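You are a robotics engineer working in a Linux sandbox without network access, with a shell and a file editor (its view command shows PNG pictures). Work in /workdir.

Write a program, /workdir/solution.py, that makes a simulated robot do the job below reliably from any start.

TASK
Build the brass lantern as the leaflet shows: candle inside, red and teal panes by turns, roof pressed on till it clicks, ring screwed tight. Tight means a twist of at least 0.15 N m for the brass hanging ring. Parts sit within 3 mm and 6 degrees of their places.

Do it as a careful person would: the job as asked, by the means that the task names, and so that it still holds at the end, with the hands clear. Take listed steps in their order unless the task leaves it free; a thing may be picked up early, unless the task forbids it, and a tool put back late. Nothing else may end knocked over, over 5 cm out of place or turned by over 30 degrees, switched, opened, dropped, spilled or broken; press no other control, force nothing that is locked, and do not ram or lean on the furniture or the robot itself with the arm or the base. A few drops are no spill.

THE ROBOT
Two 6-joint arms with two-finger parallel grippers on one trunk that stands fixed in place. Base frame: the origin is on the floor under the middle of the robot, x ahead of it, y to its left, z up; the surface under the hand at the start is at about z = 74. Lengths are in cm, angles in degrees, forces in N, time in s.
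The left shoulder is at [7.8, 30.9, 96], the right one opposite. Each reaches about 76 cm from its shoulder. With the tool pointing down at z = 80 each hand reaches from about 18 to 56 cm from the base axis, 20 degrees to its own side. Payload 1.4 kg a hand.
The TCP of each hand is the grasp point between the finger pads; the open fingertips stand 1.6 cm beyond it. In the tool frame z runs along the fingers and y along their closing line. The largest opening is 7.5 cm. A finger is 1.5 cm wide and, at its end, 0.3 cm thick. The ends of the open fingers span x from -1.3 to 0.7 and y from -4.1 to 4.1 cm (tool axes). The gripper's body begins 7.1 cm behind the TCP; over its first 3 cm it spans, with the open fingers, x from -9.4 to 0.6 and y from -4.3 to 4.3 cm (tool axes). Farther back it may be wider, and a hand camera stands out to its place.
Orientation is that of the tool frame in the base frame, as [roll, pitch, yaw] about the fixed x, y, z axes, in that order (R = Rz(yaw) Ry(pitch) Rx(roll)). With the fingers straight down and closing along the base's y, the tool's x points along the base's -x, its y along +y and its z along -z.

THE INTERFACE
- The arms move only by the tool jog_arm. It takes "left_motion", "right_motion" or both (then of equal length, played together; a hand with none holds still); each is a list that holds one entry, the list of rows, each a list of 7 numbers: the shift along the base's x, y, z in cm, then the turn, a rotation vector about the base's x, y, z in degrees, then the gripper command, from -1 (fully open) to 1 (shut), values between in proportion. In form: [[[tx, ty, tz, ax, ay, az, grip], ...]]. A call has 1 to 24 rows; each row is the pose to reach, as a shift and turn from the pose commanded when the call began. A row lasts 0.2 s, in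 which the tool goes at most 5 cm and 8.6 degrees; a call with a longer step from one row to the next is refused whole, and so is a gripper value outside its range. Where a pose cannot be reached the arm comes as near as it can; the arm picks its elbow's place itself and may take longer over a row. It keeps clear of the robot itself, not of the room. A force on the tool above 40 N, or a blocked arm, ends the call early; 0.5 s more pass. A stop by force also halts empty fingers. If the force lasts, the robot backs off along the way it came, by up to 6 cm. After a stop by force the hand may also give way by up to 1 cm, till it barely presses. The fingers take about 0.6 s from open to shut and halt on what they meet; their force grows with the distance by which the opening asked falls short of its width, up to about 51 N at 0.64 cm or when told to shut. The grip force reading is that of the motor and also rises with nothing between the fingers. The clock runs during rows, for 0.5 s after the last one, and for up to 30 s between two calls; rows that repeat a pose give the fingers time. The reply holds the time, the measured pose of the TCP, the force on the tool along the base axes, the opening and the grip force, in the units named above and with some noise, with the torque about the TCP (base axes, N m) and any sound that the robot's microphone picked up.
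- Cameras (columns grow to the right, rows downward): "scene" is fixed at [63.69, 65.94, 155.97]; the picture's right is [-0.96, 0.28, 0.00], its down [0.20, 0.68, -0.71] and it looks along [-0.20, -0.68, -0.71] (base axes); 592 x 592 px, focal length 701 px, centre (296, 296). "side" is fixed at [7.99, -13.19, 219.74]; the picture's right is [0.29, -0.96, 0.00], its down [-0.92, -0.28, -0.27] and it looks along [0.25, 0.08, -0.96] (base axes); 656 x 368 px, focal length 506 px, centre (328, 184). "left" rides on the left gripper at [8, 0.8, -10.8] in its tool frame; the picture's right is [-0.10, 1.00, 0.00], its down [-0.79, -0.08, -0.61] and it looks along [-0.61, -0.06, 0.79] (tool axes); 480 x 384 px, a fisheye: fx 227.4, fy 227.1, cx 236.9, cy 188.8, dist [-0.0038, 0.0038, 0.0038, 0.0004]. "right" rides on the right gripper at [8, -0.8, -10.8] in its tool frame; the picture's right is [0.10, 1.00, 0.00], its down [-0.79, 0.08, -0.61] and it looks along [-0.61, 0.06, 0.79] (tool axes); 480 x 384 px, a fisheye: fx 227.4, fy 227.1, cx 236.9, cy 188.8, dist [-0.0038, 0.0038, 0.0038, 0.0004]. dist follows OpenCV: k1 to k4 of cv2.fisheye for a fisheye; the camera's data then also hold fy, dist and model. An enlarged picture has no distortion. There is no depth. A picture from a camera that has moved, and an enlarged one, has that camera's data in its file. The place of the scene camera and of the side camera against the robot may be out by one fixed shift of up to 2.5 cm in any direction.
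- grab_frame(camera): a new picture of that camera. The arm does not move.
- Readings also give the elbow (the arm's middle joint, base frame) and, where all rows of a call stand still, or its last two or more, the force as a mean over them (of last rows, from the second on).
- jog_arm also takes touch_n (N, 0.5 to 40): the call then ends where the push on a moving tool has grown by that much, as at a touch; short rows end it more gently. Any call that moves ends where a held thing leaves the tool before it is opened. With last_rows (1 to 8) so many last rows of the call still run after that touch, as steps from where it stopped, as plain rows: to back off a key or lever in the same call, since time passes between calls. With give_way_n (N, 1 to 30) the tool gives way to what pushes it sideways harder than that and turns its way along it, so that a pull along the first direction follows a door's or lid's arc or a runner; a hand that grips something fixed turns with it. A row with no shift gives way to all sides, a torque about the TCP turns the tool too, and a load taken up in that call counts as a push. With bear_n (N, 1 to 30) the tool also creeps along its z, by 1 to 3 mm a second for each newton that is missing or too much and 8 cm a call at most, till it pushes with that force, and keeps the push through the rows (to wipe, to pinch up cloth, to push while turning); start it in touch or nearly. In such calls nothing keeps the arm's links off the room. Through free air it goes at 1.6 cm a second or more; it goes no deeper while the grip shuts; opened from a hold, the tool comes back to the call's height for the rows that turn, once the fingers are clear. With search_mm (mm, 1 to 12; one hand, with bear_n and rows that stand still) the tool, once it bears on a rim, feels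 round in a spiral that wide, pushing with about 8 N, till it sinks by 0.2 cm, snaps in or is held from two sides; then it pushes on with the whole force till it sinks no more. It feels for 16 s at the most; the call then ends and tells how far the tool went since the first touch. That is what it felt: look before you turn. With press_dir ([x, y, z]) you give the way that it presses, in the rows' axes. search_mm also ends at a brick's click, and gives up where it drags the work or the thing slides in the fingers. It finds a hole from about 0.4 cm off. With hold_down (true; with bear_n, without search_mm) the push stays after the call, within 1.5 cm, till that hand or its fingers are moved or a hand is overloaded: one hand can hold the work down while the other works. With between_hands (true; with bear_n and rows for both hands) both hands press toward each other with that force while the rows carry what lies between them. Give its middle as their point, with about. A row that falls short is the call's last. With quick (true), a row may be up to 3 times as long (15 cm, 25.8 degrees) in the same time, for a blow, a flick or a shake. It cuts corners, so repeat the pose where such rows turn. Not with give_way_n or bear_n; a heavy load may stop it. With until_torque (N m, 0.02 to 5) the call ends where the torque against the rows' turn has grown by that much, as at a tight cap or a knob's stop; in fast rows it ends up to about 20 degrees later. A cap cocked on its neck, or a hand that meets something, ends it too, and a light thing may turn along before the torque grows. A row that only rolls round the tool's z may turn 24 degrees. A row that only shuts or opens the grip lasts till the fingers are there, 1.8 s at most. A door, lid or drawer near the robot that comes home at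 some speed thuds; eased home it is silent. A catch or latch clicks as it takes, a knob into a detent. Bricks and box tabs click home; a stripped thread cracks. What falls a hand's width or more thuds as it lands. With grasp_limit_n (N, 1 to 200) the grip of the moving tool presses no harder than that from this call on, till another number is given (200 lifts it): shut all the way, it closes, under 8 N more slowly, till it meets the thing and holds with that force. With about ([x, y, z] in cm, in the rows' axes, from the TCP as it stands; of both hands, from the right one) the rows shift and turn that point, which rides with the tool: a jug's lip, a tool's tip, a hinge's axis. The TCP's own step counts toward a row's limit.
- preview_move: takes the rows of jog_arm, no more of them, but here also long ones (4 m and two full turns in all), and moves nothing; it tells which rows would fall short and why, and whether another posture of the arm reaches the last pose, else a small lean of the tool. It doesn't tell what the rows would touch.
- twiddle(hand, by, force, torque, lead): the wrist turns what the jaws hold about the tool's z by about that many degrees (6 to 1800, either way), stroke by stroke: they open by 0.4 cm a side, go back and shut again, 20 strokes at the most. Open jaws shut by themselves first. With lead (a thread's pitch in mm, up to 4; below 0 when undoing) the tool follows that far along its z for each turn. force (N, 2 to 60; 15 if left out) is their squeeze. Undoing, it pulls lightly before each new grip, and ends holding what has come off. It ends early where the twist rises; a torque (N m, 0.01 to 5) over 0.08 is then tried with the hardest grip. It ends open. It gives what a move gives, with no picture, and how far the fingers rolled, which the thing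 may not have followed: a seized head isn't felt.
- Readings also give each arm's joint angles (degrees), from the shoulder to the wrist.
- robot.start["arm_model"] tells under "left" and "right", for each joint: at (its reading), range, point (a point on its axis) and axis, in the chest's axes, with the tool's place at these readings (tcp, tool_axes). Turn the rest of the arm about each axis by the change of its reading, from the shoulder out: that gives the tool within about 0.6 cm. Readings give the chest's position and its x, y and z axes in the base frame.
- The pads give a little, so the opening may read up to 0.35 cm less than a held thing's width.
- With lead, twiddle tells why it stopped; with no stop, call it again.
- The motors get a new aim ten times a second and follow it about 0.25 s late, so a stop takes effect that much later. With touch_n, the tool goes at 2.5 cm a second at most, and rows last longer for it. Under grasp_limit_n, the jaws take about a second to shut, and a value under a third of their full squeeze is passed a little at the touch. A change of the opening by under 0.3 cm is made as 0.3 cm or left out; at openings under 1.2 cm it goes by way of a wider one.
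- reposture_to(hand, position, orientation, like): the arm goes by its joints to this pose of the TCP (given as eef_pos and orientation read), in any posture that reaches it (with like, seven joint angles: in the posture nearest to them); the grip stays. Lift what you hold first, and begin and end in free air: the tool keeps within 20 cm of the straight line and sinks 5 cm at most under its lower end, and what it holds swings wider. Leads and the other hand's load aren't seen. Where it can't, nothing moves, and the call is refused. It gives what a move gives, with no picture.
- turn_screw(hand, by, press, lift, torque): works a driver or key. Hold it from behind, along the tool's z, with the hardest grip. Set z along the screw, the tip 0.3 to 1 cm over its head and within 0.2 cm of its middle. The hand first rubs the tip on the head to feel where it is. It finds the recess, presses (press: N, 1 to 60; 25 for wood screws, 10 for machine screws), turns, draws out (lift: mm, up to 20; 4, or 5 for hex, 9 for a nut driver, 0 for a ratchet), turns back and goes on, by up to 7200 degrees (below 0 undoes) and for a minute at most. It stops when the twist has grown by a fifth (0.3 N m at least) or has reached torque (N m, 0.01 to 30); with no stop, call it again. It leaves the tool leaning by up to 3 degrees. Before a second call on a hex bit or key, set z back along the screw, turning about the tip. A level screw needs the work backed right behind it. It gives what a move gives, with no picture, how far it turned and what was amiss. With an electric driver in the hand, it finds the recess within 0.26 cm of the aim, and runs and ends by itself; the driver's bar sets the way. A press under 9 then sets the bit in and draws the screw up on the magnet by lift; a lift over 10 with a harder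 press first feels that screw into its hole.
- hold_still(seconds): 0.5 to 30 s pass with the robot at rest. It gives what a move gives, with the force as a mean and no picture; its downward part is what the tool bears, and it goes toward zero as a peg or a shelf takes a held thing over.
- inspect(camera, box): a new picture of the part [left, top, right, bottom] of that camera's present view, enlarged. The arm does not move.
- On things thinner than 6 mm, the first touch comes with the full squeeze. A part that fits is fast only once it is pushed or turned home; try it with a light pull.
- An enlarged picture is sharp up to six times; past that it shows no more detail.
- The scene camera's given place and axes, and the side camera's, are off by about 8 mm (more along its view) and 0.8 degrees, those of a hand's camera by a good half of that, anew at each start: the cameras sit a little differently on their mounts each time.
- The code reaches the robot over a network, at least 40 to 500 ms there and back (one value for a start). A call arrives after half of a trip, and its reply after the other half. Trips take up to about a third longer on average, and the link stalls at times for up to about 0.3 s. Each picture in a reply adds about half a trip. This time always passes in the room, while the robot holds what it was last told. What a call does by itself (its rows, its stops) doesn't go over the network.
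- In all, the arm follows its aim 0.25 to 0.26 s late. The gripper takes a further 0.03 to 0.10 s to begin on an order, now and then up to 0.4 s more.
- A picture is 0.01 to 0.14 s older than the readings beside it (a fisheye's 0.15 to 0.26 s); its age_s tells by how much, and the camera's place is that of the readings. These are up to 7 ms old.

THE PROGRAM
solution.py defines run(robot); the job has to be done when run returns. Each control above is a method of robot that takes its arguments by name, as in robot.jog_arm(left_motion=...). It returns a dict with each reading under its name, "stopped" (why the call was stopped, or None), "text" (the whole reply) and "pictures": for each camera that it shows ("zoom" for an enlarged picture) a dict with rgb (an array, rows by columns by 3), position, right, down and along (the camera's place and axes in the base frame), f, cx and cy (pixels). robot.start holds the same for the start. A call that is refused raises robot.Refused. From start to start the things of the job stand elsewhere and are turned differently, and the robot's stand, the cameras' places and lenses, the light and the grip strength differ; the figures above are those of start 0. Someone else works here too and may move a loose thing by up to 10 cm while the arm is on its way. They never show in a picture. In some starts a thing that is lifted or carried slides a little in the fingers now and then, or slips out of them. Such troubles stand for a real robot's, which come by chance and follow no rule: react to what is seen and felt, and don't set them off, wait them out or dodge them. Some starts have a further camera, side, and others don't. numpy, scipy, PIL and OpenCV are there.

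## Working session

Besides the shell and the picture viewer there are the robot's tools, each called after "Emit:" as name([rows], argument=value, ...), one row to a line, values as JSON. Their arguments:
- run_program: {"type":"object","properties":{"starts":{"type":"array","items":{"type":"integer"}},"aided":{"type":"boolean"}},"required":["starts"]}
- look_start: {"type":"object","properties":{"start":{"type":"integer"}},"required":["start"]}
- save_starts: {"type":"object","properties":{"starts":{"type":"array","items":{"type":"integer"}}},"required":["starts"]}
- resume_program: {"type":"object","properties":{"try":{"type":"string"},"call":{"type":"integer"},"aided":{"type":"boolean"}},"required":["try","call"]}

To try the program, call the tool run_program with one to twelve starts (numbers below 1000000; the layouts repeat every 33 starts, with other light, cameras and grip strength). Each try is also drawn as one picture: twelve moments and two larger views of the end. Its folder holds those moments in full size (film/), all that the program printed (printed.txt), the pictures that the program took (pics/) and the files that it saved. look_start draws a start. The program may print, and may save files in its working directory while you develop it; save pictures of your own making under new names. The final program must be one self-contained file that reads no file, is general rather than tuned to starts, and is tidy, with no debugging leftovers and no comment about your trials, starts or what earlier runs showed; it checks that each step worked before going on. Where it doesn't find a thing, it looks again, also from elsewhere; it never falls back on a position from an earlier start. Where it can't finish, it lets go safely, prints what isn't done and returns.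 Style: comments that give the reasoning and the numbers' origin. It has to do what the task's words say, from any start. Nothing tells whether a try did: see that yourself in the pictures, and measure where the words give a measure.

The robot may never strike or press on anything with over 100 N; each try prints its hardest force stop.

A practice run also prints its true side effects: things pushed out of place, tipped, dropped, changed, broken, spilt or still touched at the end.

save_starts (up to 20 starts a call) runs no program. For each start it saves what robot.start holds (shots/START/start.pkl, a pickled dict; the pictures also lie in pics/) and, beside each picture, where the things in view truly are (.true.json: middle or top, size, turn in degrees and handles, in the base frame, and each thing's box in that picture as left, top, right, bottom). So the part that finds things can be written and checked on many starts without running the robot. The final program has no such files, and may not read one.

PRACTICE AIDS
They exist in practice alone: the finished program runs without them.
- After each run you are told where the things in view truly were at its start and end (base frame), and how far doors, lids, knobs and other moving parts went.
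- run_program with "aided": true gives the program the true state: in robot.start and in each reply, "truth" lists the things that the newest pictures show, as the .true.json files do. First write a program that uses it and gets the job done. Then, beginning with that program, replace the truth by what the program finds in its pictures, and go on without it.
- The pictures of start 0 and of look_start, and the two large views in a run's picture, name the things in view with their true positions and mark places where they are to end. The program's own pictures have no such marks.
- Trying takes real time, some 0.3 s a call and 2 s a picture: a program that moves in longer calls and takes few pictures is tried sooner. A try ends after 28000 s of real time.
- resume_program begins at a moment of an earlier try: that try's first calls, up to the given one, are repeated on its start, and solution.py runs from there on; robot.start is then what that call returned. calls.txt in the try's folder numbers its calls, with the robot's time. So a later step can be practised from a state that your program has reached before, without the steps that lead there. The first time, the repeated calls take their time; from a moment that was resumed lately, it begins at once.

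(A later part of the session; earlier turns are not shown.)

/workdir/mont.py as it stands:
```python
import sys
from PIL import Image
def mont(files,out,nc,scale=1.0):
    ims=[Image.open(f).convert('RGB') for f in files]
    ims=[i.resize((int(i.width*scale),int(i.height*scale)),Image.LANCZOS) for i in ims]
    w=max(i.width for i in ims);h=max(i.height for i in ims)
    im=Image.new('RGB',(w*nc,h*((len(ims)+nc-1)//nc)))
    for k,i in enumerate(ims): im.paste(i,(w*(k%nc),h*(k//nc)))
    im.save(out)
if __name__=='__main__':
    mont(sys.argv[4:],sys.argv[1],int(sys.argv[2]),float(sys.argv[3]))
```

```bash
cd /workdir && cat src/8_rescue.py
```

```text
# ------------------------------------------------------------------------------------- picking up and setting down

LYING = {"roof": 124, "ring": 102}  # lean of a part that lies on its side, where its shape doesn't make that 90
# For a part that has fallen: its holds, each with the range of tilts in which the hand clears the part itself,
# and the greatest tilt with which it can still be put in its seat.
PANE_RESCUE = [("fallen pane", -140, 140, 58)]
RESCUE = {"red pane": PANE_RESCUE, "teal pane": PANE_RESCUE, "candle": [("candle", -140, 140, 40)],
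          "roof": [("roof", -64, 104, 60), ("stud", -88, 120, -1)],
          "bead": [("bead", -140, 140, 72)], "ring": [("ring", -140, 140, 72)]}


def attitudes(name):
    """All turns of a part about its middle, some 17 degrees apart; its axis follows a golden-angle spiral."""
    angles = [(137.5 * k, np.degrees(np.arccos(1 - (k + 0.5) / 75)), turn)
              for k in range(150) for turn in range(0, PERIOD[name] or 1, 20)]
    centred = pose(-SHAPES[name].middle())
    return [pose(R=R) @ centred for R in Rotation.from_euler("ZYZ", angles, degrees=True).as_matrix()]


def raised(T, height):
    """The tool moved up, square to its closing line, so that neither finger comes nearer to what lies between them."""
    return pose(height * unit([0, 0, 1] - T[2, 1] * T[:3, 1])) @ T


class Handler(Planner):
    """Takes parts up, also those that have fallen, and sets them down."""

    def note_astray(self, step, P):
        """The step's part is no longer where it waited, but at about P."""
        if step.astray is None and "pane" in step.name:
            self.contents["rack"].pop(0)
        self.survey.current.pop(step.name, None)
        step.astray = apply(P, SHAPES[step.name].middle())

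    def note_placed(self, step):
        self.contents["frame"].append((step.name, step.seat))
        step.placed, self.litter = True, []

    def take(self, step, arm, how, P, G, spread, shallow=False):
        """Grips the part at about P and lifts it. For a shallow grip the fingertips first feel for what it lies on."""
        arm.open_to(how.opening)
        self.travel(arm, raised(P @ G, how.approach))
        P = self.spot(arm.hand, step.name, P, spread, 1.5)
        if P is None:
            raise Trouble("the %s isn't where it was" % step.name)
        arm.descend(P @ G, 0.15)
        if shallow:
            arm.glide(P @ G, lead=arm.lag() + arm.yields([0, 0, -2.5]), rows=3)
        arm.shut(how.force)
        dbg('shut', arm.opening, offset(P @ G, arm.tool()))
        if not arm.holds(how.widths):
            raise Trouble("the %s wasn't gripped" % step.name)
        T = inv(arm.tool()) @ P
        arm.load = SimpleNamespace(name=step.name, T=T, how=how, pinch=apply(T, [0, 0, how.height]), firm=True)
        self.note_astray(step, P)
        self.litter = []
        arm.glide(up(4) @ arm.tool(), 0.6)

    def check_load(self, arm):
        """Measures how the load now sits in the fingers. Only a pane is still safe after sliding by a centimetre."""
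        load = arm.load
        P = self.spot(arm.hand, load.name, arm.tool() @ load.T, [0.5, 0.5, 0.5, 5, 5, 5], 1.5)
        if P is None and arm.opening > 0.1:
            P = self.make_out(arm.hand, load.name, [apply(arm.tool() @ load.T, SHAPES[load.name].middle())])
        if P is not None:
            load.T = inv(arm.tool()) @ P
        slid = norm(apply(load.T, [0, 0, load.how.height]) - load.pinch)
        load.firm = arm.holds(load.how.widths) and (slid < 1.0 or "pane" in load.name)
        if P is None or not load.firm:
            raise Trouble("the %s has slipped" % load.name)

    # ---- parts that have fallen

    def blot(self, view, name):
        """Takes the known things of the part's colour out of a view, so that none of them passes for it."""
        keep, T = np.ones(view.rgb.shape[:2], np.uint8), inv(self.survey.camera_of(view))
        for part, P in self.things():
            if HUE.get(part) == HUE.get(name):
                for triangle in view.pixels(apply(T @ P, SHAPES[part].triangles)):
                    cv2.fillConvexPoly(keep, np.rint(np.clip(triangle, -9999, 9999)).astype(np.int32), 0)
        view.paints *= cv2.erode(keep, np.ones((3, 3)))[..., None]

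    def make_out(self, camera, name, points):
        """The pose of a part that lies anyhow, with its middle near one of points, or None."""
        shape = SHAPES[name]
        view = self.zoom(camera, np.repeat(points, 4, 0), 1.3 * shape.radius() + 1)
        if view is None:
            return None
        self.mask(view, name)
        if not self.loaded():
            self.blot(view, name)
        C = self.survey.camera_of(view)
        slid = sorted((view.slide(shape, inv(C) @ pose(p) @ T, 110, 10) for p in points for T in attitudes(name)),
                      key=lambda option: -option[0])
        spread = [2, 2, 2, 20, 20, 20 if PERIOD[name] else 0.1]
        fits = [view.refine(shape, T, spread, (12, 9, 6, 4, 3, 2, 1.4, 1, 0.7)) for _, T in slid[:24]]
        sunk = [TABLE - apply(C @ fit.T, shape.corners())[:, 2].min() for fit in fits]
        scores = [fit.score - 0.2 * (1 - fit.visible) - 3 * max(0, s) / norm(fit.T[:3, 3]) for fit, s in zip(fits, sunk)]
        best = int(np.argmax(scores))
        dbg('   make_out', camera, name, np.sort(scores)[::-1][:8], best, fits[best].quality, fits[best].visible, sunk[best], apply(C @ fits[best].T, shape.middle()), lean_of(C @ fits[best].T), _draw(view, shape, fits[best]) and '')
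        return up(max(0, sunk[best])) @ C @ fits[best].T if scores[best] > GOOD_FIT else None

    def scan(self, step, arm):
        """Looks for a fallen part with every camera. Gives the camera that made it out and its pose, or two Nones."""
        name, spots = step.name, []
        size, height = SHAPES[name].radius(), {"roof": 4, "candle": 2.2}.get(name, 1)
        look = HUE.get(name, BRASS), arc(0.38 * size, height, 160, 9), arc(1.2 * size + 1, height, 165)
        for camera in self.pictures:
            view = self.wide(camera)
            self.mask(view, name)
            self.blot(view, name)
            C = self.survey.camera_of(view)
            for score, xy in likely_places(view, C, name, look):
                low = np.r_[xy, TABLE + height]
                high = low + (C[:3, 3] - low) * 5 / (C[2, 3] - low[2])  # it may lean on something
                spots.append((norm(xy - step.astray[:2]) / 25 - score - 0.5 * (camera == arm.hand), camera, [low, high]))
        for _, camera, points in sorted(spots, key=lambda spot: spot[0])[:6]:
            P = self.make_out(camera, name, points)
            if P is not None:
                return camera, P
        return None, None

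    def seek(self, step):
        """The pose of a fallen part, from a hand's camera near by. Looks from ever other sides."""
        for distance, turn in ((28, 0), (27, 35), (27, -35), (40, 0), (40, 50), (40, -50), (30, 0)):
            arm = min(self.arms.values(), key=lambda arm: norm(step.astray - shoulder(arm.hand)))
            self.park(self.other(arm), turn / 2)
            arm.open_to(7.5)
            aim = np.minimum(step.astray, [np.inf, np.inf, TABLE + 6])
            T = self.vantage(arm, aim, distance, turn, 12)
            if T is not None:
                self.reach(arm, T)
            camera, P = self.scan(step, arm)
            seat = self.place("frame") @ step.seat
            if P is None and norm(aim[:2] - seat[:2, 3]) < 6:  # it may have dropped into its seat, or nearly
                camera, P = arm.hand, self.spot(arm.hand, step.name, seat @ up(0.5), [1, 1, 1, 8, 8, 8], 2.0)
            if P is not None:
                self.note_astray(step, P)
                self.litter = apply(P, SHAPES[step.name].outermost())
                if distance >= 30 or camera == arm.hand and norm((step.astray - aim)[:2]) < 12:
                    return P
        raise Trouble("the %s has fallen and is nowhere to be seen" % step.name)

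    def bulk_clearance(self, T, opening):
        """The gap between a hand at T, fingers aside, and the table or the things that stand on it."""
        balls = hand_balls(opening)
        return least_gap(balls_at(balls[balls[:, 2] < -5], [T]), self.obstacles(without=["litter"]))

    def finger_lift(self, T, how, point):
        """How much higher than T the fingers must stay, as they shut on point, to clear all else. None if too much."""
        ends = np.concatenate([fingers_shape(width).ends for width in (how.opening + 0.3, max(how.widths))])
        edges = np.linspace(ends[:, 0], ends[:, 1], 5).reshape(-1, 3)
        eye = point + [0, 0, 200]  # what can't be seen from far above is in or under something
        solid = np.concatenate([SHAPES[part].at(P).triangles for part, P in self.things()]) - eye
        for lift in np.linspace(0, max(0, point[2] - apply(T, edges)[:, 2].min() - 0.05), 4):
            points = apply(raised(T, lift), edges)
            if points[:, 2].min() > TABLE - 0.1 and not hidden(points - eye, solid).any():
                return lift
        return None

    def rescue_grips(self, step, P):
        """All grips within reach on a part at P. Those that can take it straight to its seat cost least."""
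        name, flips = step.name, [np.eye(4)]
        if name == "bead" or "pane" in name:  # these are the same upside down
            flips.append(pose(2 * SHAPES[name].middle(), rot([180, 0, 0])))
        for arm, flip, (key, least, most, fitting) in itertools.product(self.arms.values(), flips, RESCUE[name]):
            how = HOLD[key]
            for turn, tilt in itertools.product(range(0, 360, how.period), range(least, most + 1, 4)):
                odd = turn % (PERIOD[name] or 1)
                Q, G = P @ flip @ spin(turn - odd), spin(odd) @ grip(key, tilt)
                T = Q @ G
                room = lean_of(T) > 115 and abs(T[2, 1]) < 0.75 and arm.room(T, raised(T, how.approach))
                if room < 0.3:
                    continue
                there = self.seat_room(arm, step, self.place("frame"), tilt) if 0 <= tilt <= fitting else None
                direct = there is not None and (there > 0.5 or name not in ("bead", "ring"))
                cost = abs(tilt - 30) / 20 + np.clip(5 - 2 * there, 0, 4) if direct else 12 + abs(tilt) / 15
                swing, roll = np.abs(arm.joints(T)[4:] - [90, 0])
                cost += 6 * abs(T[2, 1]) + 3 * max(0, 2 - room) + swing / 60 + roll / 120
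                yield SimpleNamespace(cost=cost, arm=arm, how=how, P=Q, T=T, direct=direct)

    def choose_rescue(self, step, P):
        best = None
        for option in sorted(self.rescue_grips(step, P), key=lambda option: option.cost):
            if best and option.cost > best.cost:
                break
            gap = self.bulk_clearance(option.T, option.how.opening)
            if gap < -0.8:
                continue
            option.lift = self.finger_lift(option.T, option.how, apply(option.P, [0, 0, option.how.height]))
            if option.lift is not None and gap + option.lift > 0.2:
                option.cost += 2 * option.lift + 2 * max(0, 2 - gap - option.lift)
                best = option if not best or option.cost < best.cost else best
        if not best:
            raise Trouble("the %s lies where it can't be gripped" % step.name)
        return best

    def rescue(self, step):
        """Gets a fallen part into a hand, setting it down on the way until a grip will do for its seat."""
        for _ in range(4):
            P = self.seek(step)
            seat = self.place("frame") @ step.seat
            if norm(step.astray - apply(seat, SHAPES[step.name].middle())) < 0.4 and abs(P[2, 2]) > 0.998:
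                return self.note_placed(step)
            way = self.choose_rescue(step, P)
            dbg('rescue', way.arm.hand, way.cost, way.direct, way.lift, 180 - lean_of(inv(way.P) @ way.T), way.arm.joints(way.T))
            self.park(self.other(way.arm), -20)
            self.take(step, way.arm, way.how, way.P, inv(way.P) @ raised(way.T, way.lift),
                      [0.6, 0.6, 0.6, 3, 3, 3], way.lift > 0)
            if way.direct:
                return self.check_load(way.arm)
            self.set_down(step, way.arm)
        raise Trouble("the %s can't be got into a grip that suits its seat" % step.name)

    def resting_places(self, arm):
        """Poses on free table for the load, best first.

        Upright is best, and all but a pane right themselves from 30 degrees. Otherwise it should lie across the
        arm's heading at middle reach, where the wrist tilts farthest for the next grip.
        """
        name, G = arm.load.name, inv(arm.load.T)
        shape, things = SHAPES[name], self.obstacles()[1:]
        here = apply(arm.tool() @ arm.load.T, shape.middle())[:2]
        spots = np.r_[[here], lattice(np.arange(24, 66, 2.5), np.arange(-55, 56, 2.5), [0])[:, :2]]
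        inside = -(spots @ self.table[:, :2].T + self.table[:, 2]).max(1)
        gaps = (norm(things[:, :2] - spots[:, None], axis=2) - things[:, 2]).min(1) - min(shape.radius(), 7.9)
        off_reach = np.abs(norm(spots - shoulder(arm.hand)[:2], axis=1) - 37)
        costs = norm(spots - here, axis=1) / 8 + np.maximum(0, 5 - inside) / 2 + np.maximum(0, 6 - gaps) / 3
        leans = {} if "pane" in name else {0: 0, 11: 3, 22: 7}
        leans[LYING.get(name, 90)] = 20
        options = [(costs[i] + cost + (off_reach[i] / 2 + abs(abs(turn) - 90) / 8 if lean > 45 else abs(turn) / 60),
                    i, turn, side * lean)
                   for i in np.flatnonzero((inside > 0.8) & (gaps > 0.8)) for turn in range(-120, 121, 15)
                   for lean, cost in leans.items() for side in (-1, 1)[not lean:]]
        low = np.r_[shape.corners(), apply(G, fingers_shape(arm.opening).corners())]
        for _, i, turn, lean in sorted(options):
            heading = bearing(spots[i] - shoulder(arm.hand)[:2]) + turn
            P = spin(heading) @ pose(R=rot([0, lean, 0])) @ spin(-heading_of(G)) @ pose(-shape.middle())
            yield pose([*spots[i], TABLE - apply(P, low)[:, 2].min()]) @ P

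    def choose_rest(self, arm):
        def feasible(T):
            return arm.room(T, up(5) @ T) > 0.8 and self.bulk_clearance(up(1) @ T, 7) > 1.1

        def promising(P):
            """A lying part is next taken with the fingers slanting from its top end, as far as the table allows."""
            point = apply(P, [0, 0, arm.load.how.height])
            T = tool_at(np.maximum(point, [-np.inf, -np.inf, TABLE + 1.5]), bearing(P[:3, 2]), -35)
            return lean_of(P) < 45 or feasible(T) and self.finger_lift(T, arm.load.how, point) is not None

        places = []
        for P in self.resting_places(arm):
            if feasible(P @ inv(arm.load.T)):
                if promising(P):
                    return P
                places.append(P)
        if not places:
            raise Trouble("there is no room to set the %s down" % arm.load.name)
        return places[0]

    def set_down(self, step, arm):
        P, G = self.choose_rest(arm), inv(arm.load.T)
        dbg('set_down', P[:3, 3], lean_of(P), arm.joints(P @ G))
        self.travel(arm, up(3) @ P @ G)
        arm.glide(up(-0.3) @ P @ G, 0.4)
        arm.let_go(2.0)
        self.note_astray(step, P)
        self.litter = apply(P, SHAPES[step.name].outermost())
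        arm.glide(up(3) @ P @ G, 0.7)
        self.withdraw(arm)
```

```bash
cd /workdir && cat src/9_job.py
```

```text
# ---------------------------------------------------------------------------------------------------- assembly

TIGHT = 0.25  # N m beyond what a loose ring reads: the 0.15 asked, and a margin for the reading's error


class Job(Handler):
    """Fetches the parts and puts them in."""

    def post(self, arm, step):
        """Posts the free hand beside the frame, out of the other's way, to watch the part go in."""
        target = apply(self.place("frame"), [0, 0, step.seat[2, 3] + step.depth])
        T = self.vantage(arm, target, 39, 48 * SIDE[arm.hand], 45)
        if T is not None and norm(T[:3, 3] - arm.tool()[:3, 3]) > 3:
            self.reach(arm, T)

    def fetch(self, step):
        arm, P, G = self.choose_grip(step)
        dbg('grip', arm.hand, 180 - lean_of(G), wrap(yaw_of(P) - arm.heading_to(P)))
        if step.name == "ring":  # it may be gripped across its loop
            P, G = self.place("ring"), inv(self.place("ring")) @ P @ G
        if arm.hand == step.hand:
            self.post(self.other(arm), step)
        else:
            self.park(self.other(arm), -50)
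        self.take(step, arm, HOLD[step.name], P, G, [0.8, 0.8, 0.2, 0.6, 0.6, 4])
        self.check_load(arm)
        return arm

    def gauge(self, arm):
        """Where the frame is for this arm, from both hands' pictures of it together with the load."""
        self.check_load(arm)
        F, held = self.place("frame"), arm.tool() @ arm.load.T
        guess = inv(F) @ held
        points = apply(held, SHAPES[arm.load.name].corners())
        info, pull, found = np.diag(1 / np.square([0.3, 0.3, 0.3, 0.5, 0.5, 0.5])), np.zeros(6), False
        for camera in SIDE:
            view = self.zoom(camera, np.r_[points, points - [0, 0, 5]], 2.0)
            part = view and self.locate(view, arm.load.name, held, [0.3, 0.3, 0.3, 0.6, 0.6, 0.6], 1.0)
            frame = part and self.locate(view, "frame", F, [0.4, 0.4, 0.2, 0.3, 0.3, 2], 1.0)
            if frame:
                seen = inv(frame.T) @ part.T
                weight = inv(inv(part.info) + carried(seen) @ inv(frame.info) @ carried(seen).T + SCATTER / 4)
                dbg('  gauge', camera, offset(guess, seen), np.sqrt(np.diag(inv(weight)))[:3])
                info, pull, found = info + weight, pull + weight @ offset(guess, seen), True
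        if not found:
            raise Trouble("the frame isn't where it was")
        return held @ inv(nudge(guess, np.linalg.solve(info, pull)))

    def hover(self, arm, step, P, tip=(0, 0, 0)):
        """Brings the load to P in the frame, its point tip to a millimetre. Gives the frame's pose for this arm."""
        self.travel(arm, self.place("frame") @ up(1.3) @ P @ inv(arm.load.T))
        self.post(self.other(arm), step)
        F = self.gauge(arm)
        T = F @ P @ inv(arm.load.T)
        if self.hands_apart(arm, [T, up(-step.depth) @ T]) < 3:
            self.park(self.other(arm))
        arm.glide(T, 0.5)
        arm.settle(T, 0.1, apply(arm.load.T, tip), 6)
        dbg(' hover', offset(F @ P, arm.tool() @ arm.load.T), 'room', arm.room(T), 'lag', arm.lag())
        return F

    def lower(self, arm, seat, height, speed, slack):
        """Lowers the load to height over its seat. It is caught on something if it stays more than slack above."""
        arm.glide(up(height) @ seat @ inv(arm.load.T), speed)
        for _ in range(2):  # the joints' friction alone can hold it up by half a centimetre
            left = offset(seat, arm.tool() @ arm.load.T)[2] - height
            dbg(' lower', height, offset(seat, arm.tool() @ arm.load.T), arm.force)
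            if left < slack:
                return
            arm.follow([up(-0.5) @ arm.tool()] * 2, arm.lag())
        raise Trouble("the %s caught on its way in" % arm.load.name)

    def put_candle(self, arm, step, seat):
        seat = self.hover(arm, step, up(step.depth + 0.5) @ seat) @ seat
        self.lower(arm, seat, 1.6, 0.7, 1.0)
        arm.settle(up(1.5) @ seat @ inv(arm.load.T), 0.12, arm.load.T[:3, 3])
        self.lower(arm, seat, -0.2, 0.3, 0.6)  # the cup's rim would stop it 0.9 cm up
        arm.let_go(0.8)

    def put_pane(self, arm, step, seat):
        """Its width has under a millimetre of play, so one corner goes in first and feels for the groove's floor."""
        def cornerwise(side, roll, aside, sunk):
            corner = pose([0, side * PANE_WIDTH / 2, 0])
            return seat @ pose([0, side * aside, step.depth - sunk]) @ corner @ pose(R=rot([-side * roll, 0, 0])) @ inv(corner)

        side = max((-1, 1), key=lambda s: arm.room(self.place("frame") @ cornerwise(s, 14, 0, -1.8) @ inv(arm.load.T)))
        F = self.hover(arm, step, cornerwise(side, 14, -0.25, -0.4), [0, side * PANE_WIDTH / 2, 0])
        G = inv(arm.load.T)
        self.lower(arm, F @ cornerwise(side, 14, -0.25, 0.75), 0, 0.3, 0.4)
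        arm.follow([F @ cornerwise(side, *stage) @ G for stage in (
            (14, 0, 0.75), (14, 0.2, 0.75), (11, 0.25, 0.8), (8, 0.3, 0.85), (5, 0.3, 0.95), (2, 0.25, 1.1), (0, 0.1, 1.4))], arm.lag())
        self.lower(arm, F @ seat, step.depth - 2, 0.3, 0.9)
        # Fingers and camera stop just over the posts, and the grooves guide the pane the rest of the way.
        height = PANE_HEIGHT - apply(G, fingers_shape(arm.opening).corners())[:, 2].min() + 0.45
        while height < 7 and least_gap(balls_at(hand_balls(0)[:2], [up(height) @ F @ seat @ G]), self.obstacles()) < 0.5:
            height += 0.3
        self.lower(arm, F @ seat, height, 0.6, 1.0)
        arm.let_go(1.0)

    def put_roof(self, arm, step, seat):
        seat = self.hover(arm, step, up(step.depth + 0.4) @ seat) @ seat
        self.lower(arm, seat, -0.2, 0.3, 0.65)
        rest = offset(self.gauge(arm) @ step.seat, arm.tool() @ arm.load.T)
        dbg(' rest', rest[:3], lean_of(arm.tool() @ arm.load.T))
        if rest[2] > 0.45 or lean_of(arm.tool() @ arm.load.T) > 2.5:  # it rests on its catches 0.15 cm up
            raise Trouble("the roof sits on a post")
        arm.let_go(2.0)

    def put_bead(self, arm, step, seat):
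        seat = self.hover(arm, step, up(step.depth + 0.35) @ seat) @ seat
        self.lower(arm, seat, step.depth - 1.2, 0.25, 0.7)
        self.lower(arm, seat, 0.3, 0.3, 0.7)
        arm.let_go(1.5)

    def put_ring(self, arm, step, seat):
        """It sinks 0.35 cm over the stud before the thread begins; a first short turn makes that take."""
        seat = self.hover(arm, step, up(step.depth + 0.35) @ seat @ spin(20)) @ seat
        self.lower(arm, seat @ spin(20), -0.2, 0.2, 0.8)
        rest = offset(self.gauge(arm) @ step.seat, arm.tool() @ arm.load.T)
        dbg(' rest', rest[:3], lean_of(arm.tool() @ arm.load.T))
        if rest[2] > 0.58 or norm(rest[:2]) > 0.2:
            raise Trouble("the ring missed the stud")
        arm.twist((arm.tool() @ arm.load.T)[:3, 3], -45, 2)
        self.ring_yaw = yaw_of(arm.tool() @ arm.load.T)
        arm.let_go(6.5 - arm.opening)

    def press_roof(self):
        """Grips the neck anew, with the tool as upright as will reach, and presses harder until the roof snaps in."""
        options = [(tilt + 12 * (arm.hand == "left"), arm, P, grip("roof", tilt))
                   for arm in self.arms.values() for tilt in range(10, 46, 3)
                   for P in facing(arm, self.place("frame") @ up(ROOF_SEAT + 0.1), 60)
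                   if arm.room(P @ grip("roof", tilt)) > 1.5 and arm.room(up(2) @ P @ grip("roof", tilt)) > 0.4]
        if not options:
            raise Trouble("the roof can't be pressed on where the frame stands")
        _, arm, P, G = min(options, key=lambda option: option[0])
        dbg('press', arm.hand, 180 - lean_of(G))
        self.straddle(arm, "roof", P, G)
        P = self.spot(arm.hand, "roof", P, [0.4, 0.4, 0.3, 0.5, 0.5, 2], 1.0)
        if P is None:
            raise Trouble("the roof isn't on the frame")
        arm.settle(P @ G, 0.17)
        arm.shut(200)
        if not arm.holds(HOLD["roof"].widths):
            raise Trouble("the roof's neck wasn't gripped")
        T, arm.heard = arm.tool(), ""
        for force in (12, 20, 24, 28, 32, 36):  # push fits need up to 24 N, and the joints' friction takes some
            arm.glide(T, lead=arm.yields([0, 0, -force]), rows=4)
            dbg(' press', force, offset(T, arm.tool()), arm.force)
            if "snap" in arm.heard or "click" in arm.heard:
                arm.glide(T, lead=0.0, rows=4)
                return arm.let_go(2.5)
        raise Trouble("the roof didn't click")

    def straddle(self, arm, name, P, G):
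        """Brings the open fingers round a part on the lantern's axis, for grip G in its pose P."""
        if norm(offset(arm.tool(), P @ G)[:3]) > 2:
            self.post(self.other(arm), self.todo[0])
            arm.open_to(6.5)
            # Upright, the tool can't rise far enough to come down over the top.
            rise = up(HOLD[name].approach)
            above = [rise @ facing(arm, P, 15)[0] @ grip(name, tilt) for tilt in range(30, 70, 5)]
            above = next((T for T in above if arm.room(T) > 0.8), above[-1])
            self.travel(arm, above)
            self.confirm_place("frame", self.other(arm))
            arm.descend(inv(rise) @ above, 0.5)
        arm.glide(P @ G, 1.8, 0.0)

    def choose_stroke(self, P):
        """The arm and grip that turn a ring at P farthest, and how far they get to either side of the arm's heading."""
        options = []
        for arm, tilt in itertools.product(self.arms.values(), range(25, 66, 5)):
            ahead, G = pose(P[:3, 3]) @ spin(arm.heading_to(P)), grip("ring", tilt)
            within = itertools.takewhile(lambda a: arm.room(ahead @ spin(a) @ G, ahead @ spin(-a) @ G) > 1.3,
                                         range(0, 73, 2))
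            span = max(within, default=0) - 8  # tightening may need a little more
            options.append((span - tilt / 5 - 8 * (norm(offset(arm.tool(), P @ G)[:3]) > 2), arm, G, span))
        return max(options, key=lambda option: option[0])[1:]

    def screw_ring(self):
        """Turns the ring home, half a turn a grip.

        The loop is gripped flat, since an edgewise grip slips before the ring is tight. The wrist manages some 130
        degrees; the fingers turn the ring on by the rest as they shut on it.
        """
        P = self.place("frame") @ up(RING_SEAT + 0.2)
        arm, G, span = self.choose_stroke(P)
        heading, loose = arm.heading_to(P), [0.1]  # loose: the torques read while the ring runs freely
        dbg('screw', arm.hand, 180 - lean_of(G), span)
        self.park(self.other(arm), -30)

        def start():
            return min(span, wrap(self.ring_yaw - heading + span - 110, 180) + 110 - span)

        for _ in range(14):  # the thread has three turns
            angle = start()
            self.straddle(arm, "ring", pose(P[:3, 3]) @ spin(heading + angle), G)
            P = self.spot_ring(arm, P)
            if abs(start() - angle) > 12:
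                continue
            arm.settle(pose(P[:3, 3]) @ spin(heading + angle) @ G, 0.17)
            arm.shut(40)
            dbg('stroke', angle, wrap(self.ring_yaw - heading - angle, 180), arm.opening, arm.torque, arm.force)
            if arm.opening < 0.3:  # its wire is 0.7 cm thick
                raise Trouble("the ring's loop wasn't gripped")
            tight = self.stroke(arm, P[:3, 3], angle + span, loose)
            self.ring_yaw = heading_of(arm.tool())
            arm.let_go(6)
            if tight:
                return
        raise Trouble("the ring doesn't get tight")

    def spot_ring(self, arm, P):
        """The pose of the ring near P. If it isn't turned as it was left, all turns are tried."""
        for turns in ((0,), range(0, 180, 15)):
            seen = self.spot(arm.hand, "ring", pose(P[:3, 3]) @ spin(self.ring_yaw), [0.4, 0.4, 0.3, 0.5, 0.5, 5], 1.0, turns)
            if seen is not None:
                self.ring_yaw = yaw_of(seen)
                return seen
        raise Trouble("the ring isn't on the stud")

    def stroke(self, arm, axis, angle, loose):
        """Turns the gripped ring clockwise by angle, unless it gets tight before. Says whether it did.

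        The torque is only steady at rest. Between readings the lantern turns along on the table long before the
        thread could strip.
        """
        legs = int(angle / 35) + 1
        for leg in range(legs + 1):
            friction = np.clip(np.median(loose), 0.03, 0.1)
            if leg:
                arm.twist(axis, -angle / legs, 1.5)
                loose.append(arm.torque[2])
                dbg(' loose', arm.torque, arm.force)
            if arm.torque[2] > friction + 0.1:
                return self.tighten(arm, axis, friction)
        return False

    def tighten(self, arm, axis, friction):
        """Small slow steps tell a seated ring from noise. A growing push keeps the lantern from turning along."""
        T = arm.tool()
        for k in range(1, 7):
            arm.glide(pose(axis) @ spin(-1.4 * k) @ pose(-axis) @ T, lead=arm.yields([0, 0, -1.5 * k]), rows=3)
            dbg(' tighten', k, arm.torque, arm.force, arm.opening, wrap(heading_of(arm.tool()) - heading_of(T)), friction)
            if arm.torque[2] - friction > TIGHT:
                return True
        return False

    def insert(self, step):
        if step.name not in ("bead", "ring"):  # under the roof the posts can't be gripped
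            self.arrange()
        arm = self.loaded() or self.fetch(step)
        F, G = self.place("frame"), inv(arm.load.T)

        def ease(seat):
            T = F @ up(step.depth + 2) @ seat @ G
            return min(2.5, arm.room(T)) - abs(wrap(heading_of(T) - arm.heading_to(T))) / 100

        seat = max((step.seat @ spin(a) for a in range(0, 360, step.period)), key=ease)
        getattr(self, "put_" + step.name.split()[-1])(arm, step, seat)
        self.note_placed(step)

    def is_seated(self, step):
        """Whether some camera sees the part within 3 mm of its seat, judged against the frame in the same picture."""
        for arm in self.arms.values():
            self.withdraw(arm)
        watcher = max(self.arms.values(), key=lambda arm: norm(offset(self.place("frame"), arm.tool())[:2]))
        self.confirm_place("frame", watcher)
        F, turns = self.place("frame"), range(0, 180, 15) if step.name == "ring" else (0,)
        points = np.r_[apply(F, self.shape("frame").corners()), apply(F @ step.seat, SHAPES[step.name].corners())]
        for camera in self.cameras(watcher):
            view = self.zoom(camera, points, 1.0)
            frame = view and self.locate(view, "frame", F, [0.4, 0.4, 0.2, 0.3, 0.3, 2], 1.0)
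            seat = frame and self.survey.camera_of(view) @ frame.T @ step.seat
            part = frame and self.locate(view, step.name, seat, [0.12, 0.12, 0.3, 0.5, 0.5, 0.5 if len(turns) == 1 else 8], 0.5, turns)
            if part and norm(offset(frame.T @ step.seat, part.T)[:3]) < 0.3:
                return True
        return False

    def advance(self):
        """Does what is left of the next step."""
        step = self.todo[0]
        if not step.placed and step.astray is not None and not self.loaded():
            self.rescue(step)
        if not step.placed:
            self.insert(step)
        if step.name in ("roof", "ring") and not step.fastened:
            (self.press_roof if step.name == "roof" else self.screw_ring)()
            step.fastened = True
        if not self.is_seated(step):
            raise Trouble("the %s isn't seen in its seat" % step.name)
        self.todo.pop(0)

    def free_hands(self, keep_load):
        """Lets go of all but a load that is to be kept and is firmly held."""
        for arm in self.arms.values():
            if arm.load:
                arm.note(self.robot.hold_still(seconds=1.0))
                if arm.opening < 0.1:
                    self.note_astray(self.todo[0], arm.tool() @ arm.load.T)
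                    arm.load = None
                elif not (keep_load and arm.load.firm and arm.holds(arm.load.how.widths)):
                    with suppress(Trouble):
                        self.check_load(arm)
                    self.set_down(self.todo[0], arm)
            if not arm.load and arm.grip > 0.9:
                arm.let_go(1.5)
            self.withdraw(arm)

    def look_round(self):
        """Checks that everything is where it was, and searches for what isn't."""
        for name in list(self.survey.current):
            was = self.place(name)
            if any(self.sight(camera, name, was) for camera in self.pictures):
                continue
            try:
                self.find(name)
            except Trouble:
                step = next((step for step in self.todo if step.name == name), None)
                if step:
                    self.note_astray(step, was)
                else:
                    self.survey.put(name, was)
                    if name == "frame":
                        raise

    def recover(self, troubles):
        """Takes stock after a step went wrong. The more often it did, the less is taken for granted."""
        step = self.todo[0]
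        self.free_hands(keep_load=troubles != 4)
        for arm in self.arms.values():
            self.park(arm)
        self.look_round()
        if troubles > 1 and step.placed and not self.is_seated(step):
            self.contents["frame"].pop()
            step.placed = step.fastened = False
            self.note_astray(step, self.place("frame") @ step.seat)
        if troubles > 2 and step.astray is None:
            self.note_astray(step, self.source(step))

    def build(self):
        self.take_stock()
        troubles = 0
        while self.todo:
            dbg('=====', self.todo[0].name)
            try:
                if troubles:
                    self.recover(troubles)
                self.advance()
                troubles = 0
            except Trouble as trouble:
                dbg('TROUBLE', trouble)
                troubles += 1
                if troubles > 6:
                    raise
                print("Trying again:", trouble)


def run(robot):
    job = Job(robot)
    try:
        job.build()
        print("The lantern is built.")
    except Trouble as trouble:
        print("Giving up:", trouble)
        print("Not done:", ", ".join(step.name for step in job.todo))
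        with suppress(Trouble):
            job.free_hands(keep_load=False)
    for arm in job.arms.values():
        with suppress(Trouble):
            job.park(arm)
```

```bash
cd /workdir && cat dev/debug.py dev/drop.py dev/off.py dev/r1.py dev/lg.sh dev/calls.py
```

```text
# ======== development harness ========
import time as _time, pickle as _pickle, traceback as _tb, os as _os
np.set_printoptions(precision=2,suppress=True,linewidth=200)
_log=open('log.txt','w'); _os.makedirs('fit',exist_ok=True); _os.makedirs('dump',exist_ok=True)
class _R:
    n=0; t=0; truth={}
    def __init__(s,r): s.r=r; s.start=r.start; s.Refused=r.Refused; s.rec=[]; _R.me=s; s.tr(r.start)
    def tr(s,o):
        if o.get('truth'): _R.last=o['truth']
        for t in o.get('truth') or []: _R.truth[t['name']]=t
    def __getattr__(s,k):
        def f(**kw):
            _snap(); _R.n+=1
            o=getattr(s.r,k)(**kw); _R.t=o.get('time_s',_R.t); s.tr(o)
            s.rec.append((k,kw,{**o,'pictures':{c:{a:b for a,b in p.items() if a!='rgb'} for c,p in o['pictures'].items()}}))
            extra=[l for l in o['text'].split('\n') if k in('jog_arm','hold_still','twiddle','preview_move') and not l.startswith(('every row','left_','right_','time_s','chest','stops so far','left joints allow','right joints allow'))]
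            if extra: dbg('!!',k,extra)
            return o
        return f
def dbg(*a): print('[%d %.0fs]'%(_R.n,_R.t),*[round(float(x),2) if isinstance(x,(float,np.floating)) else x for x in a],file=_log,flush=True)
_vi=View.__init__
def _vinit(s,*a): _vi(s,*a); s.n=_R.n; s.best={}; s.args=a
View.__init__=_vinit
def _draw(s,shape,f):
    key=len(shape.ends)
    if True:
        s.best[key]=(f.quality,s.outline(shape,f.T,5,True))
        im=cv2.resize(s.rgb,None,fx=1.5,fy=1.5,interpolation=cv2.INTER_CUBIC)
        for q,o in s.best.values():
            for u,out in zip(o.pixels,o.outer): cv2.circle(im,tuple(np.rint(((u+.5)*1.5-.5)*16).astype(int).tolist()),14,(0,255,0) if out else (0,200,255),-1,cv2.LINE_AA,4)
        if s.camera in SIDE: im=np.ascontiguousarray(im[::-1,::-1])
        cv2.putText(im,'%d %s '%(s.n,s.camera)+' '.join('%.2f'%q for q,o in s.best.values()),(5,28),0,1,(255,255,0),2)
        cv2.imwrite('fit/%04d.jpg'%s.n,im[...,::-1],[1,80])
    return f
_fit=View.fit
def _vfit(s,shape,guesses,spread,reach):
    f=_fit(s,shape,guesses,spread,reach); _draw(s,shape,f)
    _pickle.dump((s.args,s.blockers.astype('f4'),vars(shape),guesses,spread,reach,vars(f)),open('dump/%04d_%d.pkl'%(s.n,len(shape.ends)),'wb'))
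    return f
View.fit=_vfit
_TN={'frame':'brass lantern frame','roof':'brass lantern roof','candle':'short battery candle','bead':'red glass bead','ring':'brass hanging ring','rack':'pane rack'}
_add=Survey.add
def _sadd(s,view,name,fit):
    _add(s,view,name,fit); g=s.sightings[-1]
    m=norm(s.miss(g,np.r_[s.value[g.camera],s.value.get(g.key,[])]))
    t=_R.truth.get(_TN.get(name)); e=''
    if t: v=s.value[g.key]; e=np.r_[v[:2]-t['centre'][:2],wrap(v[2]-t['yaw']-90*(name=='rack'),PERIOD[name] or 1e-3)]
    dbg('  seen',view.camera,name,'q',fit.quality,'miss',m,s.value.get(g.key,''),e)
Survey.add=_sadd
def _trace(cls,name):
    f=getattr(cls,name)
    def g(s,*a,**k):
        d=[getattr(x,'hand',x) for x in a if isinstance(x,(str,int,float,Arm))]
        if name!='sight': dbg('>',name,*d)
        try: r=f(s,*a,**k)
        except Trouble as e: dbg('TROUBLE in',name,e); raise
        if r is False: dbg('  FALSE',name,*d)
        return r
    setattr(cls,name,g)
for _n in ('sight','find'): _trace(Bench,_n)
for _n in globals().get('TRACE',()):
    if hasattr(Job,_n): _trace(Job,_n)
_seek=Handler.seek
def _hseek(s,step):
    dbg('> seek',step.name,step.astray)
    try: P=_seek(s,step)
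    finally:
        n=_TN.get(step.name) or step.name.replace(' ',' glass ')
        ts=sorted([t for t in getattr(_R,'last',[]) if t['name']==n] or [t for t in _R.truth.values() if t['name']==n],key=lambda t:norm(t['centre']-step.astray)+100*(t['tilt']<3))
        if ts: dbg(' TRUTH',ts[0]['centre'],ts[0]['tilt'],ts[0]['yaw'])
    dbg(' SOUGHT',step.astray,lean_of(P),P[:3,2],P[:3,1]); return P
Handler.seek=_hseek
_JOB=[]
_ji=Job.__init__
def _jinit(s,robot):
    _ji(s,robot); _JOB.append(s)
Job.__init__=_jinit
_os.makedirs('snap',exist_ok=True)
def _snap():
    if not _JOB: return
    j=_JOB[0]; cut=lambda o,*k:{a:b for a,b in vars(o).items() if a not in k}
    pics={c:{**p,'rgb':np.broadcast_to(np.uint8(0),p['rgb'].shape[:2]+(0,)).copy()} for c,p in j.pictures.items()}
    _pickle.dump(({**cut(j,'robot','survey','arms'),'pictures':pics},vars(j.survey),{h:cut(a,'robot','survey') for h,a in j.arms.items()}),open('snap/%d.pkl'%_R.n,'wb'))
def restore(robot,blob):
    import base64,zlib
    J,S,A=_pickle.loads(zlib.decompress(base64.b64decode(blob)))
    j=Job.__new__(Job); vars(j).update(J); j.robot=robot; j.survey=Survey.__new__(Survey); vars(j.survey).update(S); j.arms={}
    for h in A:
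        a=j.arms[h]=Arm.__new__(Arm); vars(a).update(A[h]); a.robot=robot; a.survey=j.survey
    _JOB.append(j); return j
_run=run
def run(robot):
    r=_R(robot); t=_time.time(); c=_time.process_time()
    try: _run(r)
    except Exception: dbg(_tb.format_exc()); print(_tb.format_exc()[-120:])
    dbg('real',_time.time()-t,'cpu',_time.process_time()-c)
    _pickle.dump((robot.start,r.rec),open('rec.pkl','wb'))

# dev only: lets go of each part once on its way, to exercise the rescue
import traceback as _tbk
DROPS=globals().get('DROPS',range(10))
_play=Arm.play; _st=SimpleNamespace(armed=None,rng=None)
def _dplay(s,path,pace=4.5,**o):
    if _st.armed is not None and s.load and pace==10:
        ps=[forward(s.hand,q)[:3,3] for q in [s.q,*path]]; d=np.cumsum(norm(np.diff(ps,axis=0),axis=1))
        if d[-1]>_st.armed:
            k=int(np.searchsorted(d,_st.armed)); _st.armed=None
            jog=s.robot.jog_arm
            class P:
                Refused=s.robot.Refused
                def jog_arm(_,**kw):
                    rows=kw[s.hand+'_motion'][0]
                    for r in rows[-3:]: r[6]=float(np.clip(1-2*(s.opening+.5)/7.5,-1,1))
                    return jog(**kw)
            r,s.robot=s.robot,P()
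            try:
                with suppress(Stopped): _play(s,path[:k+2],pace,**o)
            finally: s.robot=r
            dbg('DROP',s.load.name,s.tool()[:3,3]); s.play([s.q+s.lag()]*3)
            raise Stopped('the held thing left the tool')
    return _play(s,path,pace,**o)
Arm.play=_dplay
_fetch=Job.fetch
def _dfetch(s,step):
    a=_fetch(s,step)
    if 10-len(s.todo) in DROPS: _st.armed=_st.rng.uniform(1,12)
    return a
Job.fetch=_dfetch
def run(robot):
    j=Job(robot); _st.rng=np.random.default_rng(int(robot.start['pictures']['scene']['rgb'].sum())); j.take_stock(); ts=Job.take_stock; Job.take_stock=lambda s:None
    while j.todo:
        try: j.build()
        except Exception as e:
            s=j.todo[0]; dbg('GAVEUP',s.name,_tbk.format_exc()); print('GAVEUP',s.name,e); _st.armed=None
            if s.name in('roof','bead'): break
            try: j.free_hands(False)
            except Exception: dbg(_tbk.format_exc()); break
            if s.astray is None: j.note_astray(s,j.source(s))
            j.todo.pop(0)
    Job.take_stock=ts
    for a in j.arms.values(): j.park(a)
import sys,pickle,json,glob,os
sys.path.insert(0,'/workdir/dev')
os.system('cd /workdir; cat src/[1-9]*.py > dev/lib.py; echo "\ndef dbg(*a): print(*a) if VERB else None\nVERB=0" >> dev/lib.py')
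import lib
from lib import *
np.set_printoptions(precision=2,suppress=True,linewidth=200)
def job(t,n):
    J,S,A=pickle.load(open('/workdir/runs/%s/snap/%d.pkl'%(t,n),'rb'))
    j=Job.__new__(Job); vars(j).update(J); j.robot=None; j.survey=Survey.__new__(Survey); vars(j.survey).update(S); j.arms={}
    for h in A:
        a=j.arms[h]=Arm.__new__(Arm); vars(a).update(A[h]); a.robot=None; a.survey=j.survey
    return j
def pic(f):
    p=json.load(open(f[:-3]+'json')); p['rgb']=cv2.imread(f)[...,::-1].copy(); return p
lib._draw=lambda *a:None
def modern(j):
    j.litter=getattr(j,'litter',[])
    for s in j.todo:
        for k,v in dict(astray=None,fastened=False).items(): vars(s).setdefault(k,v)
    return j
def retable(j):
    feet = np.concatenate([apply(T, SHAPES[name].corners())[:, :2] for name, T in j.things()])
    j.table = ConvexHull(np.r_[feet, np.minimum(feet, [feet[:, 0].min() + 1.5, np.inf])]).equations
def run(robot):
    j=restore(robot,BLOB)
    Job.take_stock=lambda s:None
    j.build()
    for a in j.arms.values(): j.park(a)
#!/bin/bash
grep -E "DROP|TRUTH|SOUGHT|rescue|set_down|TROUBLE|GAVEUP|real|!! jog" /workdir/runs/$1/log.txt | cut -c1-${2:-150}
import pickle,sys,numpy as np
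np.set_printoptions(precision=1,suppress=True,linewidth=200)
st,rec=pickle.load(open('/workdir/runs/%s/rec.pkl'%sys.argv[1],'rb'))
for i in range(int(sys.argv[2]),int(sys.argv[3])+1):
    k,kw,o=rec[i-1]
    if k!='jog_arm': continue
    h='left' if 'left_motion' in kw else 'right'
    print(i,h,len(kw[h+'_motion'][0]),np.array(o[h+'_eef_pos']),np.array(o[h+'_joint angles'])[[0,1,3,4,5,6]],np.array(o[h+'_force']),o[h+'_opening'],(o['stopped'] or '')[:70])
```

```bash
cd /workdir && ls runs | tail -8; grep -n -B6 "met something" runs/017_start8/log.txt | cut -c1-200 | head -50; ls runs/017_start8 runs/017_start8/pics | head -30
```

```text
016_start4
016_start5
016_start6
016_start7
017_start0
017_start13
017_start2
017_start8
191-[376 546s] > seek red pane [54.  17.5 74.2]
192-[386 555s]    make_out left red pane [0.81 0.81 0.81 0.81 0.81 0.81 0.81 0.81] 2 0.92 1.0 0.14 [53.37 17.93 74.07] 89.82 
193-[386 555s]  TRUTH [53.9, 18.0, 74.1] 90 166.0
194-[386 555s]  SOUGHT [53.37 17.93 74.21] 89.82 [0.25 0.97 0.  ] [-0.97  0.25  0.02]
195-[386 555s] rescue left 7.51 True 1.09 56.0 [-4.47 78.2  42.91 66.55 56.43 68.67]
196-[391 570s]    locate left red pane 0.88 1.0 [ 0.38 -0.17  0.53 -0.27  0.11 -0.39]
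197:[392 573s] TROUBLE the left hand met something
--
204-[403 583s] > seek red pane [53.37 17.93 74.21]
205-[410 589s]    make_out left red pane [0.81 0.81 0.81 0.81 0.81 0.81 0.81 0.8 ] 5 0.92 1.0 0.19 [53.31 17.98 74.02] 89.86 
206-[410 589s]  TRUTH [53.9, 18.0, 74.1] 90 166.0
207-[410 589s]  SOUGHT [53.31 17.98 74.21] 89.86 [0.25 0.97 0.  ] [-0.97  0.25  0.02]
208-[410 589s] rescue left 7.44 True 1.09 56.0 [-4.53 78.07 43.21 66.49 56.43 68.67]
209-[415 604s]    locate left red pane 0.88 1.0 [ 0.38 -0.24  0.51 -0.19  0.07 -0.49]
210:[416 607s] TROUBLE the left hand met something
--
217-[427 617s] > seek red pane [53.31 17.98 74.21]
218-[434 623s]    make_out left red pane [0.81 0.8  0.8  0.8  0.8  0.8  0.8  0.79] 22 0.92 1.0 0.21 [53.32 17.98 74.01] 89.8 
219-[434 623s]  TRUTH [53.9, 18.0, 74.1] 90 166.0
220-[434 623s]  SOUGHT [53.32 17.98 74.22] 89.8 [0.25 0.97 0.  ] [ 0.97 -0.25 -0.02]
221-[434 623s] rescue left 7.39 True 1.09 56.0 [-4.52 77.99 43.32 66.4  56.47 68.7 ]
222-[439 638s]    locate left red pane 0.88 1.0 [ 0.38 -0.23  0.49 -0.18  0.14 -0.47]
223:[440 641s] TROUBLE the left hand met something
runs/017_start8:
calls.txt
dump
film
film.png
fit
log.txt
pics
printed.txt
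rec.pkl
snap
solution.py

runs/017_start8/pics:
000_left.json
000_left.png
000_right.json
000_right.png
000_scene.json
000_scene.png
000_side.json
000_side.png
006_scene.json
006_scene.png
007_right.json
007_right.png
008_left.json
008_left.png
009_side.json
009_side.png
```

```bash
cd /workdir && sed -n 223,250p runs/017_start8/log.txt | cut -c1-200; python3 dev/calls.py 017_start8 388 394;  python3 dev/calls.py 017_start8 460 470; ls runs/017_start8/fit | grep -E "^0(38|39|46)"; python3 mont.py /tmp/m.jpg 3 0.5 runs/017_start8/fit/0386.jpg runs/017_start8/fit/0391.jpg runs/017_start8/pics/38[2-5]_*.png
```

```text
[440 641s] TROUBLE the left hand met something
[440 641s] ===== red pane
[447 651s]   seen scene frame q 0.88 miss 0.75 [43.63  5.12 -9.7 ] [-0.57  0.12  0.3 ]
[448 651s]   seen scene roof q 0.91 miss 1.9 [ 48.41 -23.57  13.08] [-0.69  0.23  0.08]
[449 651s]   seen scene rack q 0.86 miss 4.38 [ 42.18  33.45 -24.97] [-0.52 -0.25  0.03]
[450 651s]   seen scene bead q 0.82 miss 3.63 [ 32.22 -20.42  -2.82] [-0.68 -0.02  0.  ]
[451 651s]   seen scene ring q 0.89 miss 0.86 [ 45.47 -41.67  27.27] [-0.83 -0.17  0.27]
[451 651s] > seek red pane [53.32 17.98 74.22]
[458 657s]    make_out left red pane [0.81 0.81 0.81 0.81 0.81 0.81 0.8  0.8 ] 1 0.92 1.0 0.2 [53.31 17.93 74.02] 89.75 
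[458 657s]  TRUTH [53.9, 18.0, 74.1] 90 166.0
[458 657s]  SOUGHT [53.31 17.93 74.22] 89.75 [0.25 0.97 0.  ] [-0.97  0.25  0.02]
[458 657s] rescue left 7.34 True 1.09 56.0 [-4.45 77.86 43.54 66.25 56.5  68.81]
[463 673s]    locate left red pane 0.88 1.0 [ 0.4  -0.25  0.53 -0.17  0.2  -0.48]
[470 684s] shut 5.28 [-0.13 -0.1   0.12  0.1  -0.17 -0.12]
[472 686s]    locate left red pane 0.89 0.83 [ 0.3  -0.08 -0.05 -0.06  0.04 -0.01]
[472 686s] short [0.]
[474 688s] !! preview_move ['left hand would fall short: row 18, 19, 20, 21, 22, 23 (row 18: joint 4 at its end (1 is at the shoulder); short by 1.1 cm and 212.0 degrees; another posture of the arm re
[475 688s] !! preview_move ['left hand would fall short: row 18, 19, 20, 21, 22 (row 18: joint 6 at its end (1 is at the shoulder); short by 0.9 cm and 137.0 degrees; another posture of the arm reache
[476 688s] !! preview_move ['left hand would fall short: row 18, 19, 20, 21, 22, 23 (row 18: joint 4, 6 at its end (1 is at the shoulder); short by 0.7 cm and 143.0 degrees; another posture of the arm
[477 688s] !! preview_move ['left hand would fall short: row 18, 19, 20, 21, 22 (row 18: joint 6 at its end (1 is at the shoulder); short by 0.8 cm and 142.0 degrees; another posture of the arm reache
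[478 688s] !! preview_move ['left hand would fall short: row 13, 14, 15, 16, 17, 18 (row 13: joint 4 at its end (1 is at the shoulder); short by 1.9 cm and 213.0 degrees; another posture of the arm re
[479 688s] !! preview_move ['left hand would fall short: row 19, 20, 21 (row 19: joint 6 at its end (1 is at the shoulder); short by 1.3 cm and 153.0 degrees; another posture of the arm reaches the la
[480 688s] !! preview_move ['left hand would fall short: row 19, 20, 21, 22 (row 19: joint 4, 6 at its end (1 is at the shoulder); short by 0.8 cm and 155.0 degrees; another posture of the arm reaches
[481 688s] !! preview_move ['left hand would fall short: row 20, 21, 22 (row 20: joint 6 at its end (1 is at the shoulder); short by 0.7 cm and 147.0 degrees; another posture of the arm reaches the la
[484 692s] !! preview_move ['left hand would fall short: row 18, 19, 20, 21, 22, 23 (row 18: joint 4 at its end (1 is at the shoulder); short by 1.1 cm and 212.0 degrees; another posture of the arm re
[485 692s] !! preview_move ['left hand would fall short: row 18, 19, 20, 21, 22 (row 18: joint 6 at its end (1 is at the shoulder); short by 0.9 cm and 137.0 degrees; another posture of the arm reache
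[486 692s] !! preview_move ['left hand would fall short: row 18, 19, 20, 21, 22, 23 (row 18: joint 4, 6 at its end (1 is at the shoulder); short by 0.7 cm and 143.0 degrees; another posture of the arm
[487 692s] !! preview_move ['left hand would fall short: row 18, 19, 20, 21, 22 (row 18: joint 6 at its end (1 is at the shoulder); short by 0.8 cm and 142.0 degrees; another posture of the arm reache
388 right 8 [ 30.9 -38.8 105.2] [-19.4 -10.9  98.2  70.   89.7  -1.1] [-0.8 -0.1 -0.1] 5.12 
390 left 24 [54.8 20.9 81.4] [-4.1 71.5 41.9 73.7 56.7 68.9] [-2.9 -1.2 -0.1] 7.24 
392 left 9 [54.9 21.7 77.6] [-5.2 75.7 42.9 68.8 55.7 67.8] [-3.9 -0.1  4.6] 7.2 
393 left 3 [55.1 21.6 78. ] [-5.1 75.7 42.  69.3 55.7 68.1] [-0.6 -0.3  2.3] 7.24 
394 left 3 [55.  21.6 78.1] [-5.1 75.7 41.7 69.9 55.7 68.2] [ 1.1  0.  -0.5] 7.24 
460 right 8 [ 31.1 -38.7 105.1] [-19.3 -10.5  98.1  69.8  89.7  -0.9] [0.1 0.  0.3] 5.12 
462 left 24 [54.8 21.  81.5] [-4.2 71.7 41.5 74.1 56.8 68.8] [-3.  -1.4 -0.5] 7.24 
464 left 9 [55.1 21.7 76.9] [-5.1 77.3 40.8 69.  56.4 68.2] [-3.8 -0.3  1.4] 7.24 
465 left 2 [54.7 21.6 76.2] [-5.2 78.5 40.8 69.2 55.6 68.1] [-2.7 -0.3  4. ] 7.2 
466 left 2 [54.8 21.6 76.1] [-5.1 78.4 41.1 68.9 55.7 68.1] [0.8 1.1 2.7] 7.2 
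467 left 2 [54.9 21.4 76. ] [-4.9 78.  41.9 67.5 55.9 68.2] [4.5 1.4 0.6] 7.24 
468 left 2 [54.9 21.6 76. ] [-5.1 77.8 42.3 67.3 56.  68.5] [-0.9 -0.8  2.4] 7.24 
469 left 4 [54.9 21.6 75.8] [-5.  78.  42.2 67.3 56.3 68.4] [-2.6 -0.6  4.5] 7.24 
470 left 3 [55.  21.6 75.8] [-5.  78.5 41.  67.8 56.4 68.5] [2.7 0.7 3.4] 5.28 
0386.jpg
0391.jpg
0399.jpg
0463.jpg
```

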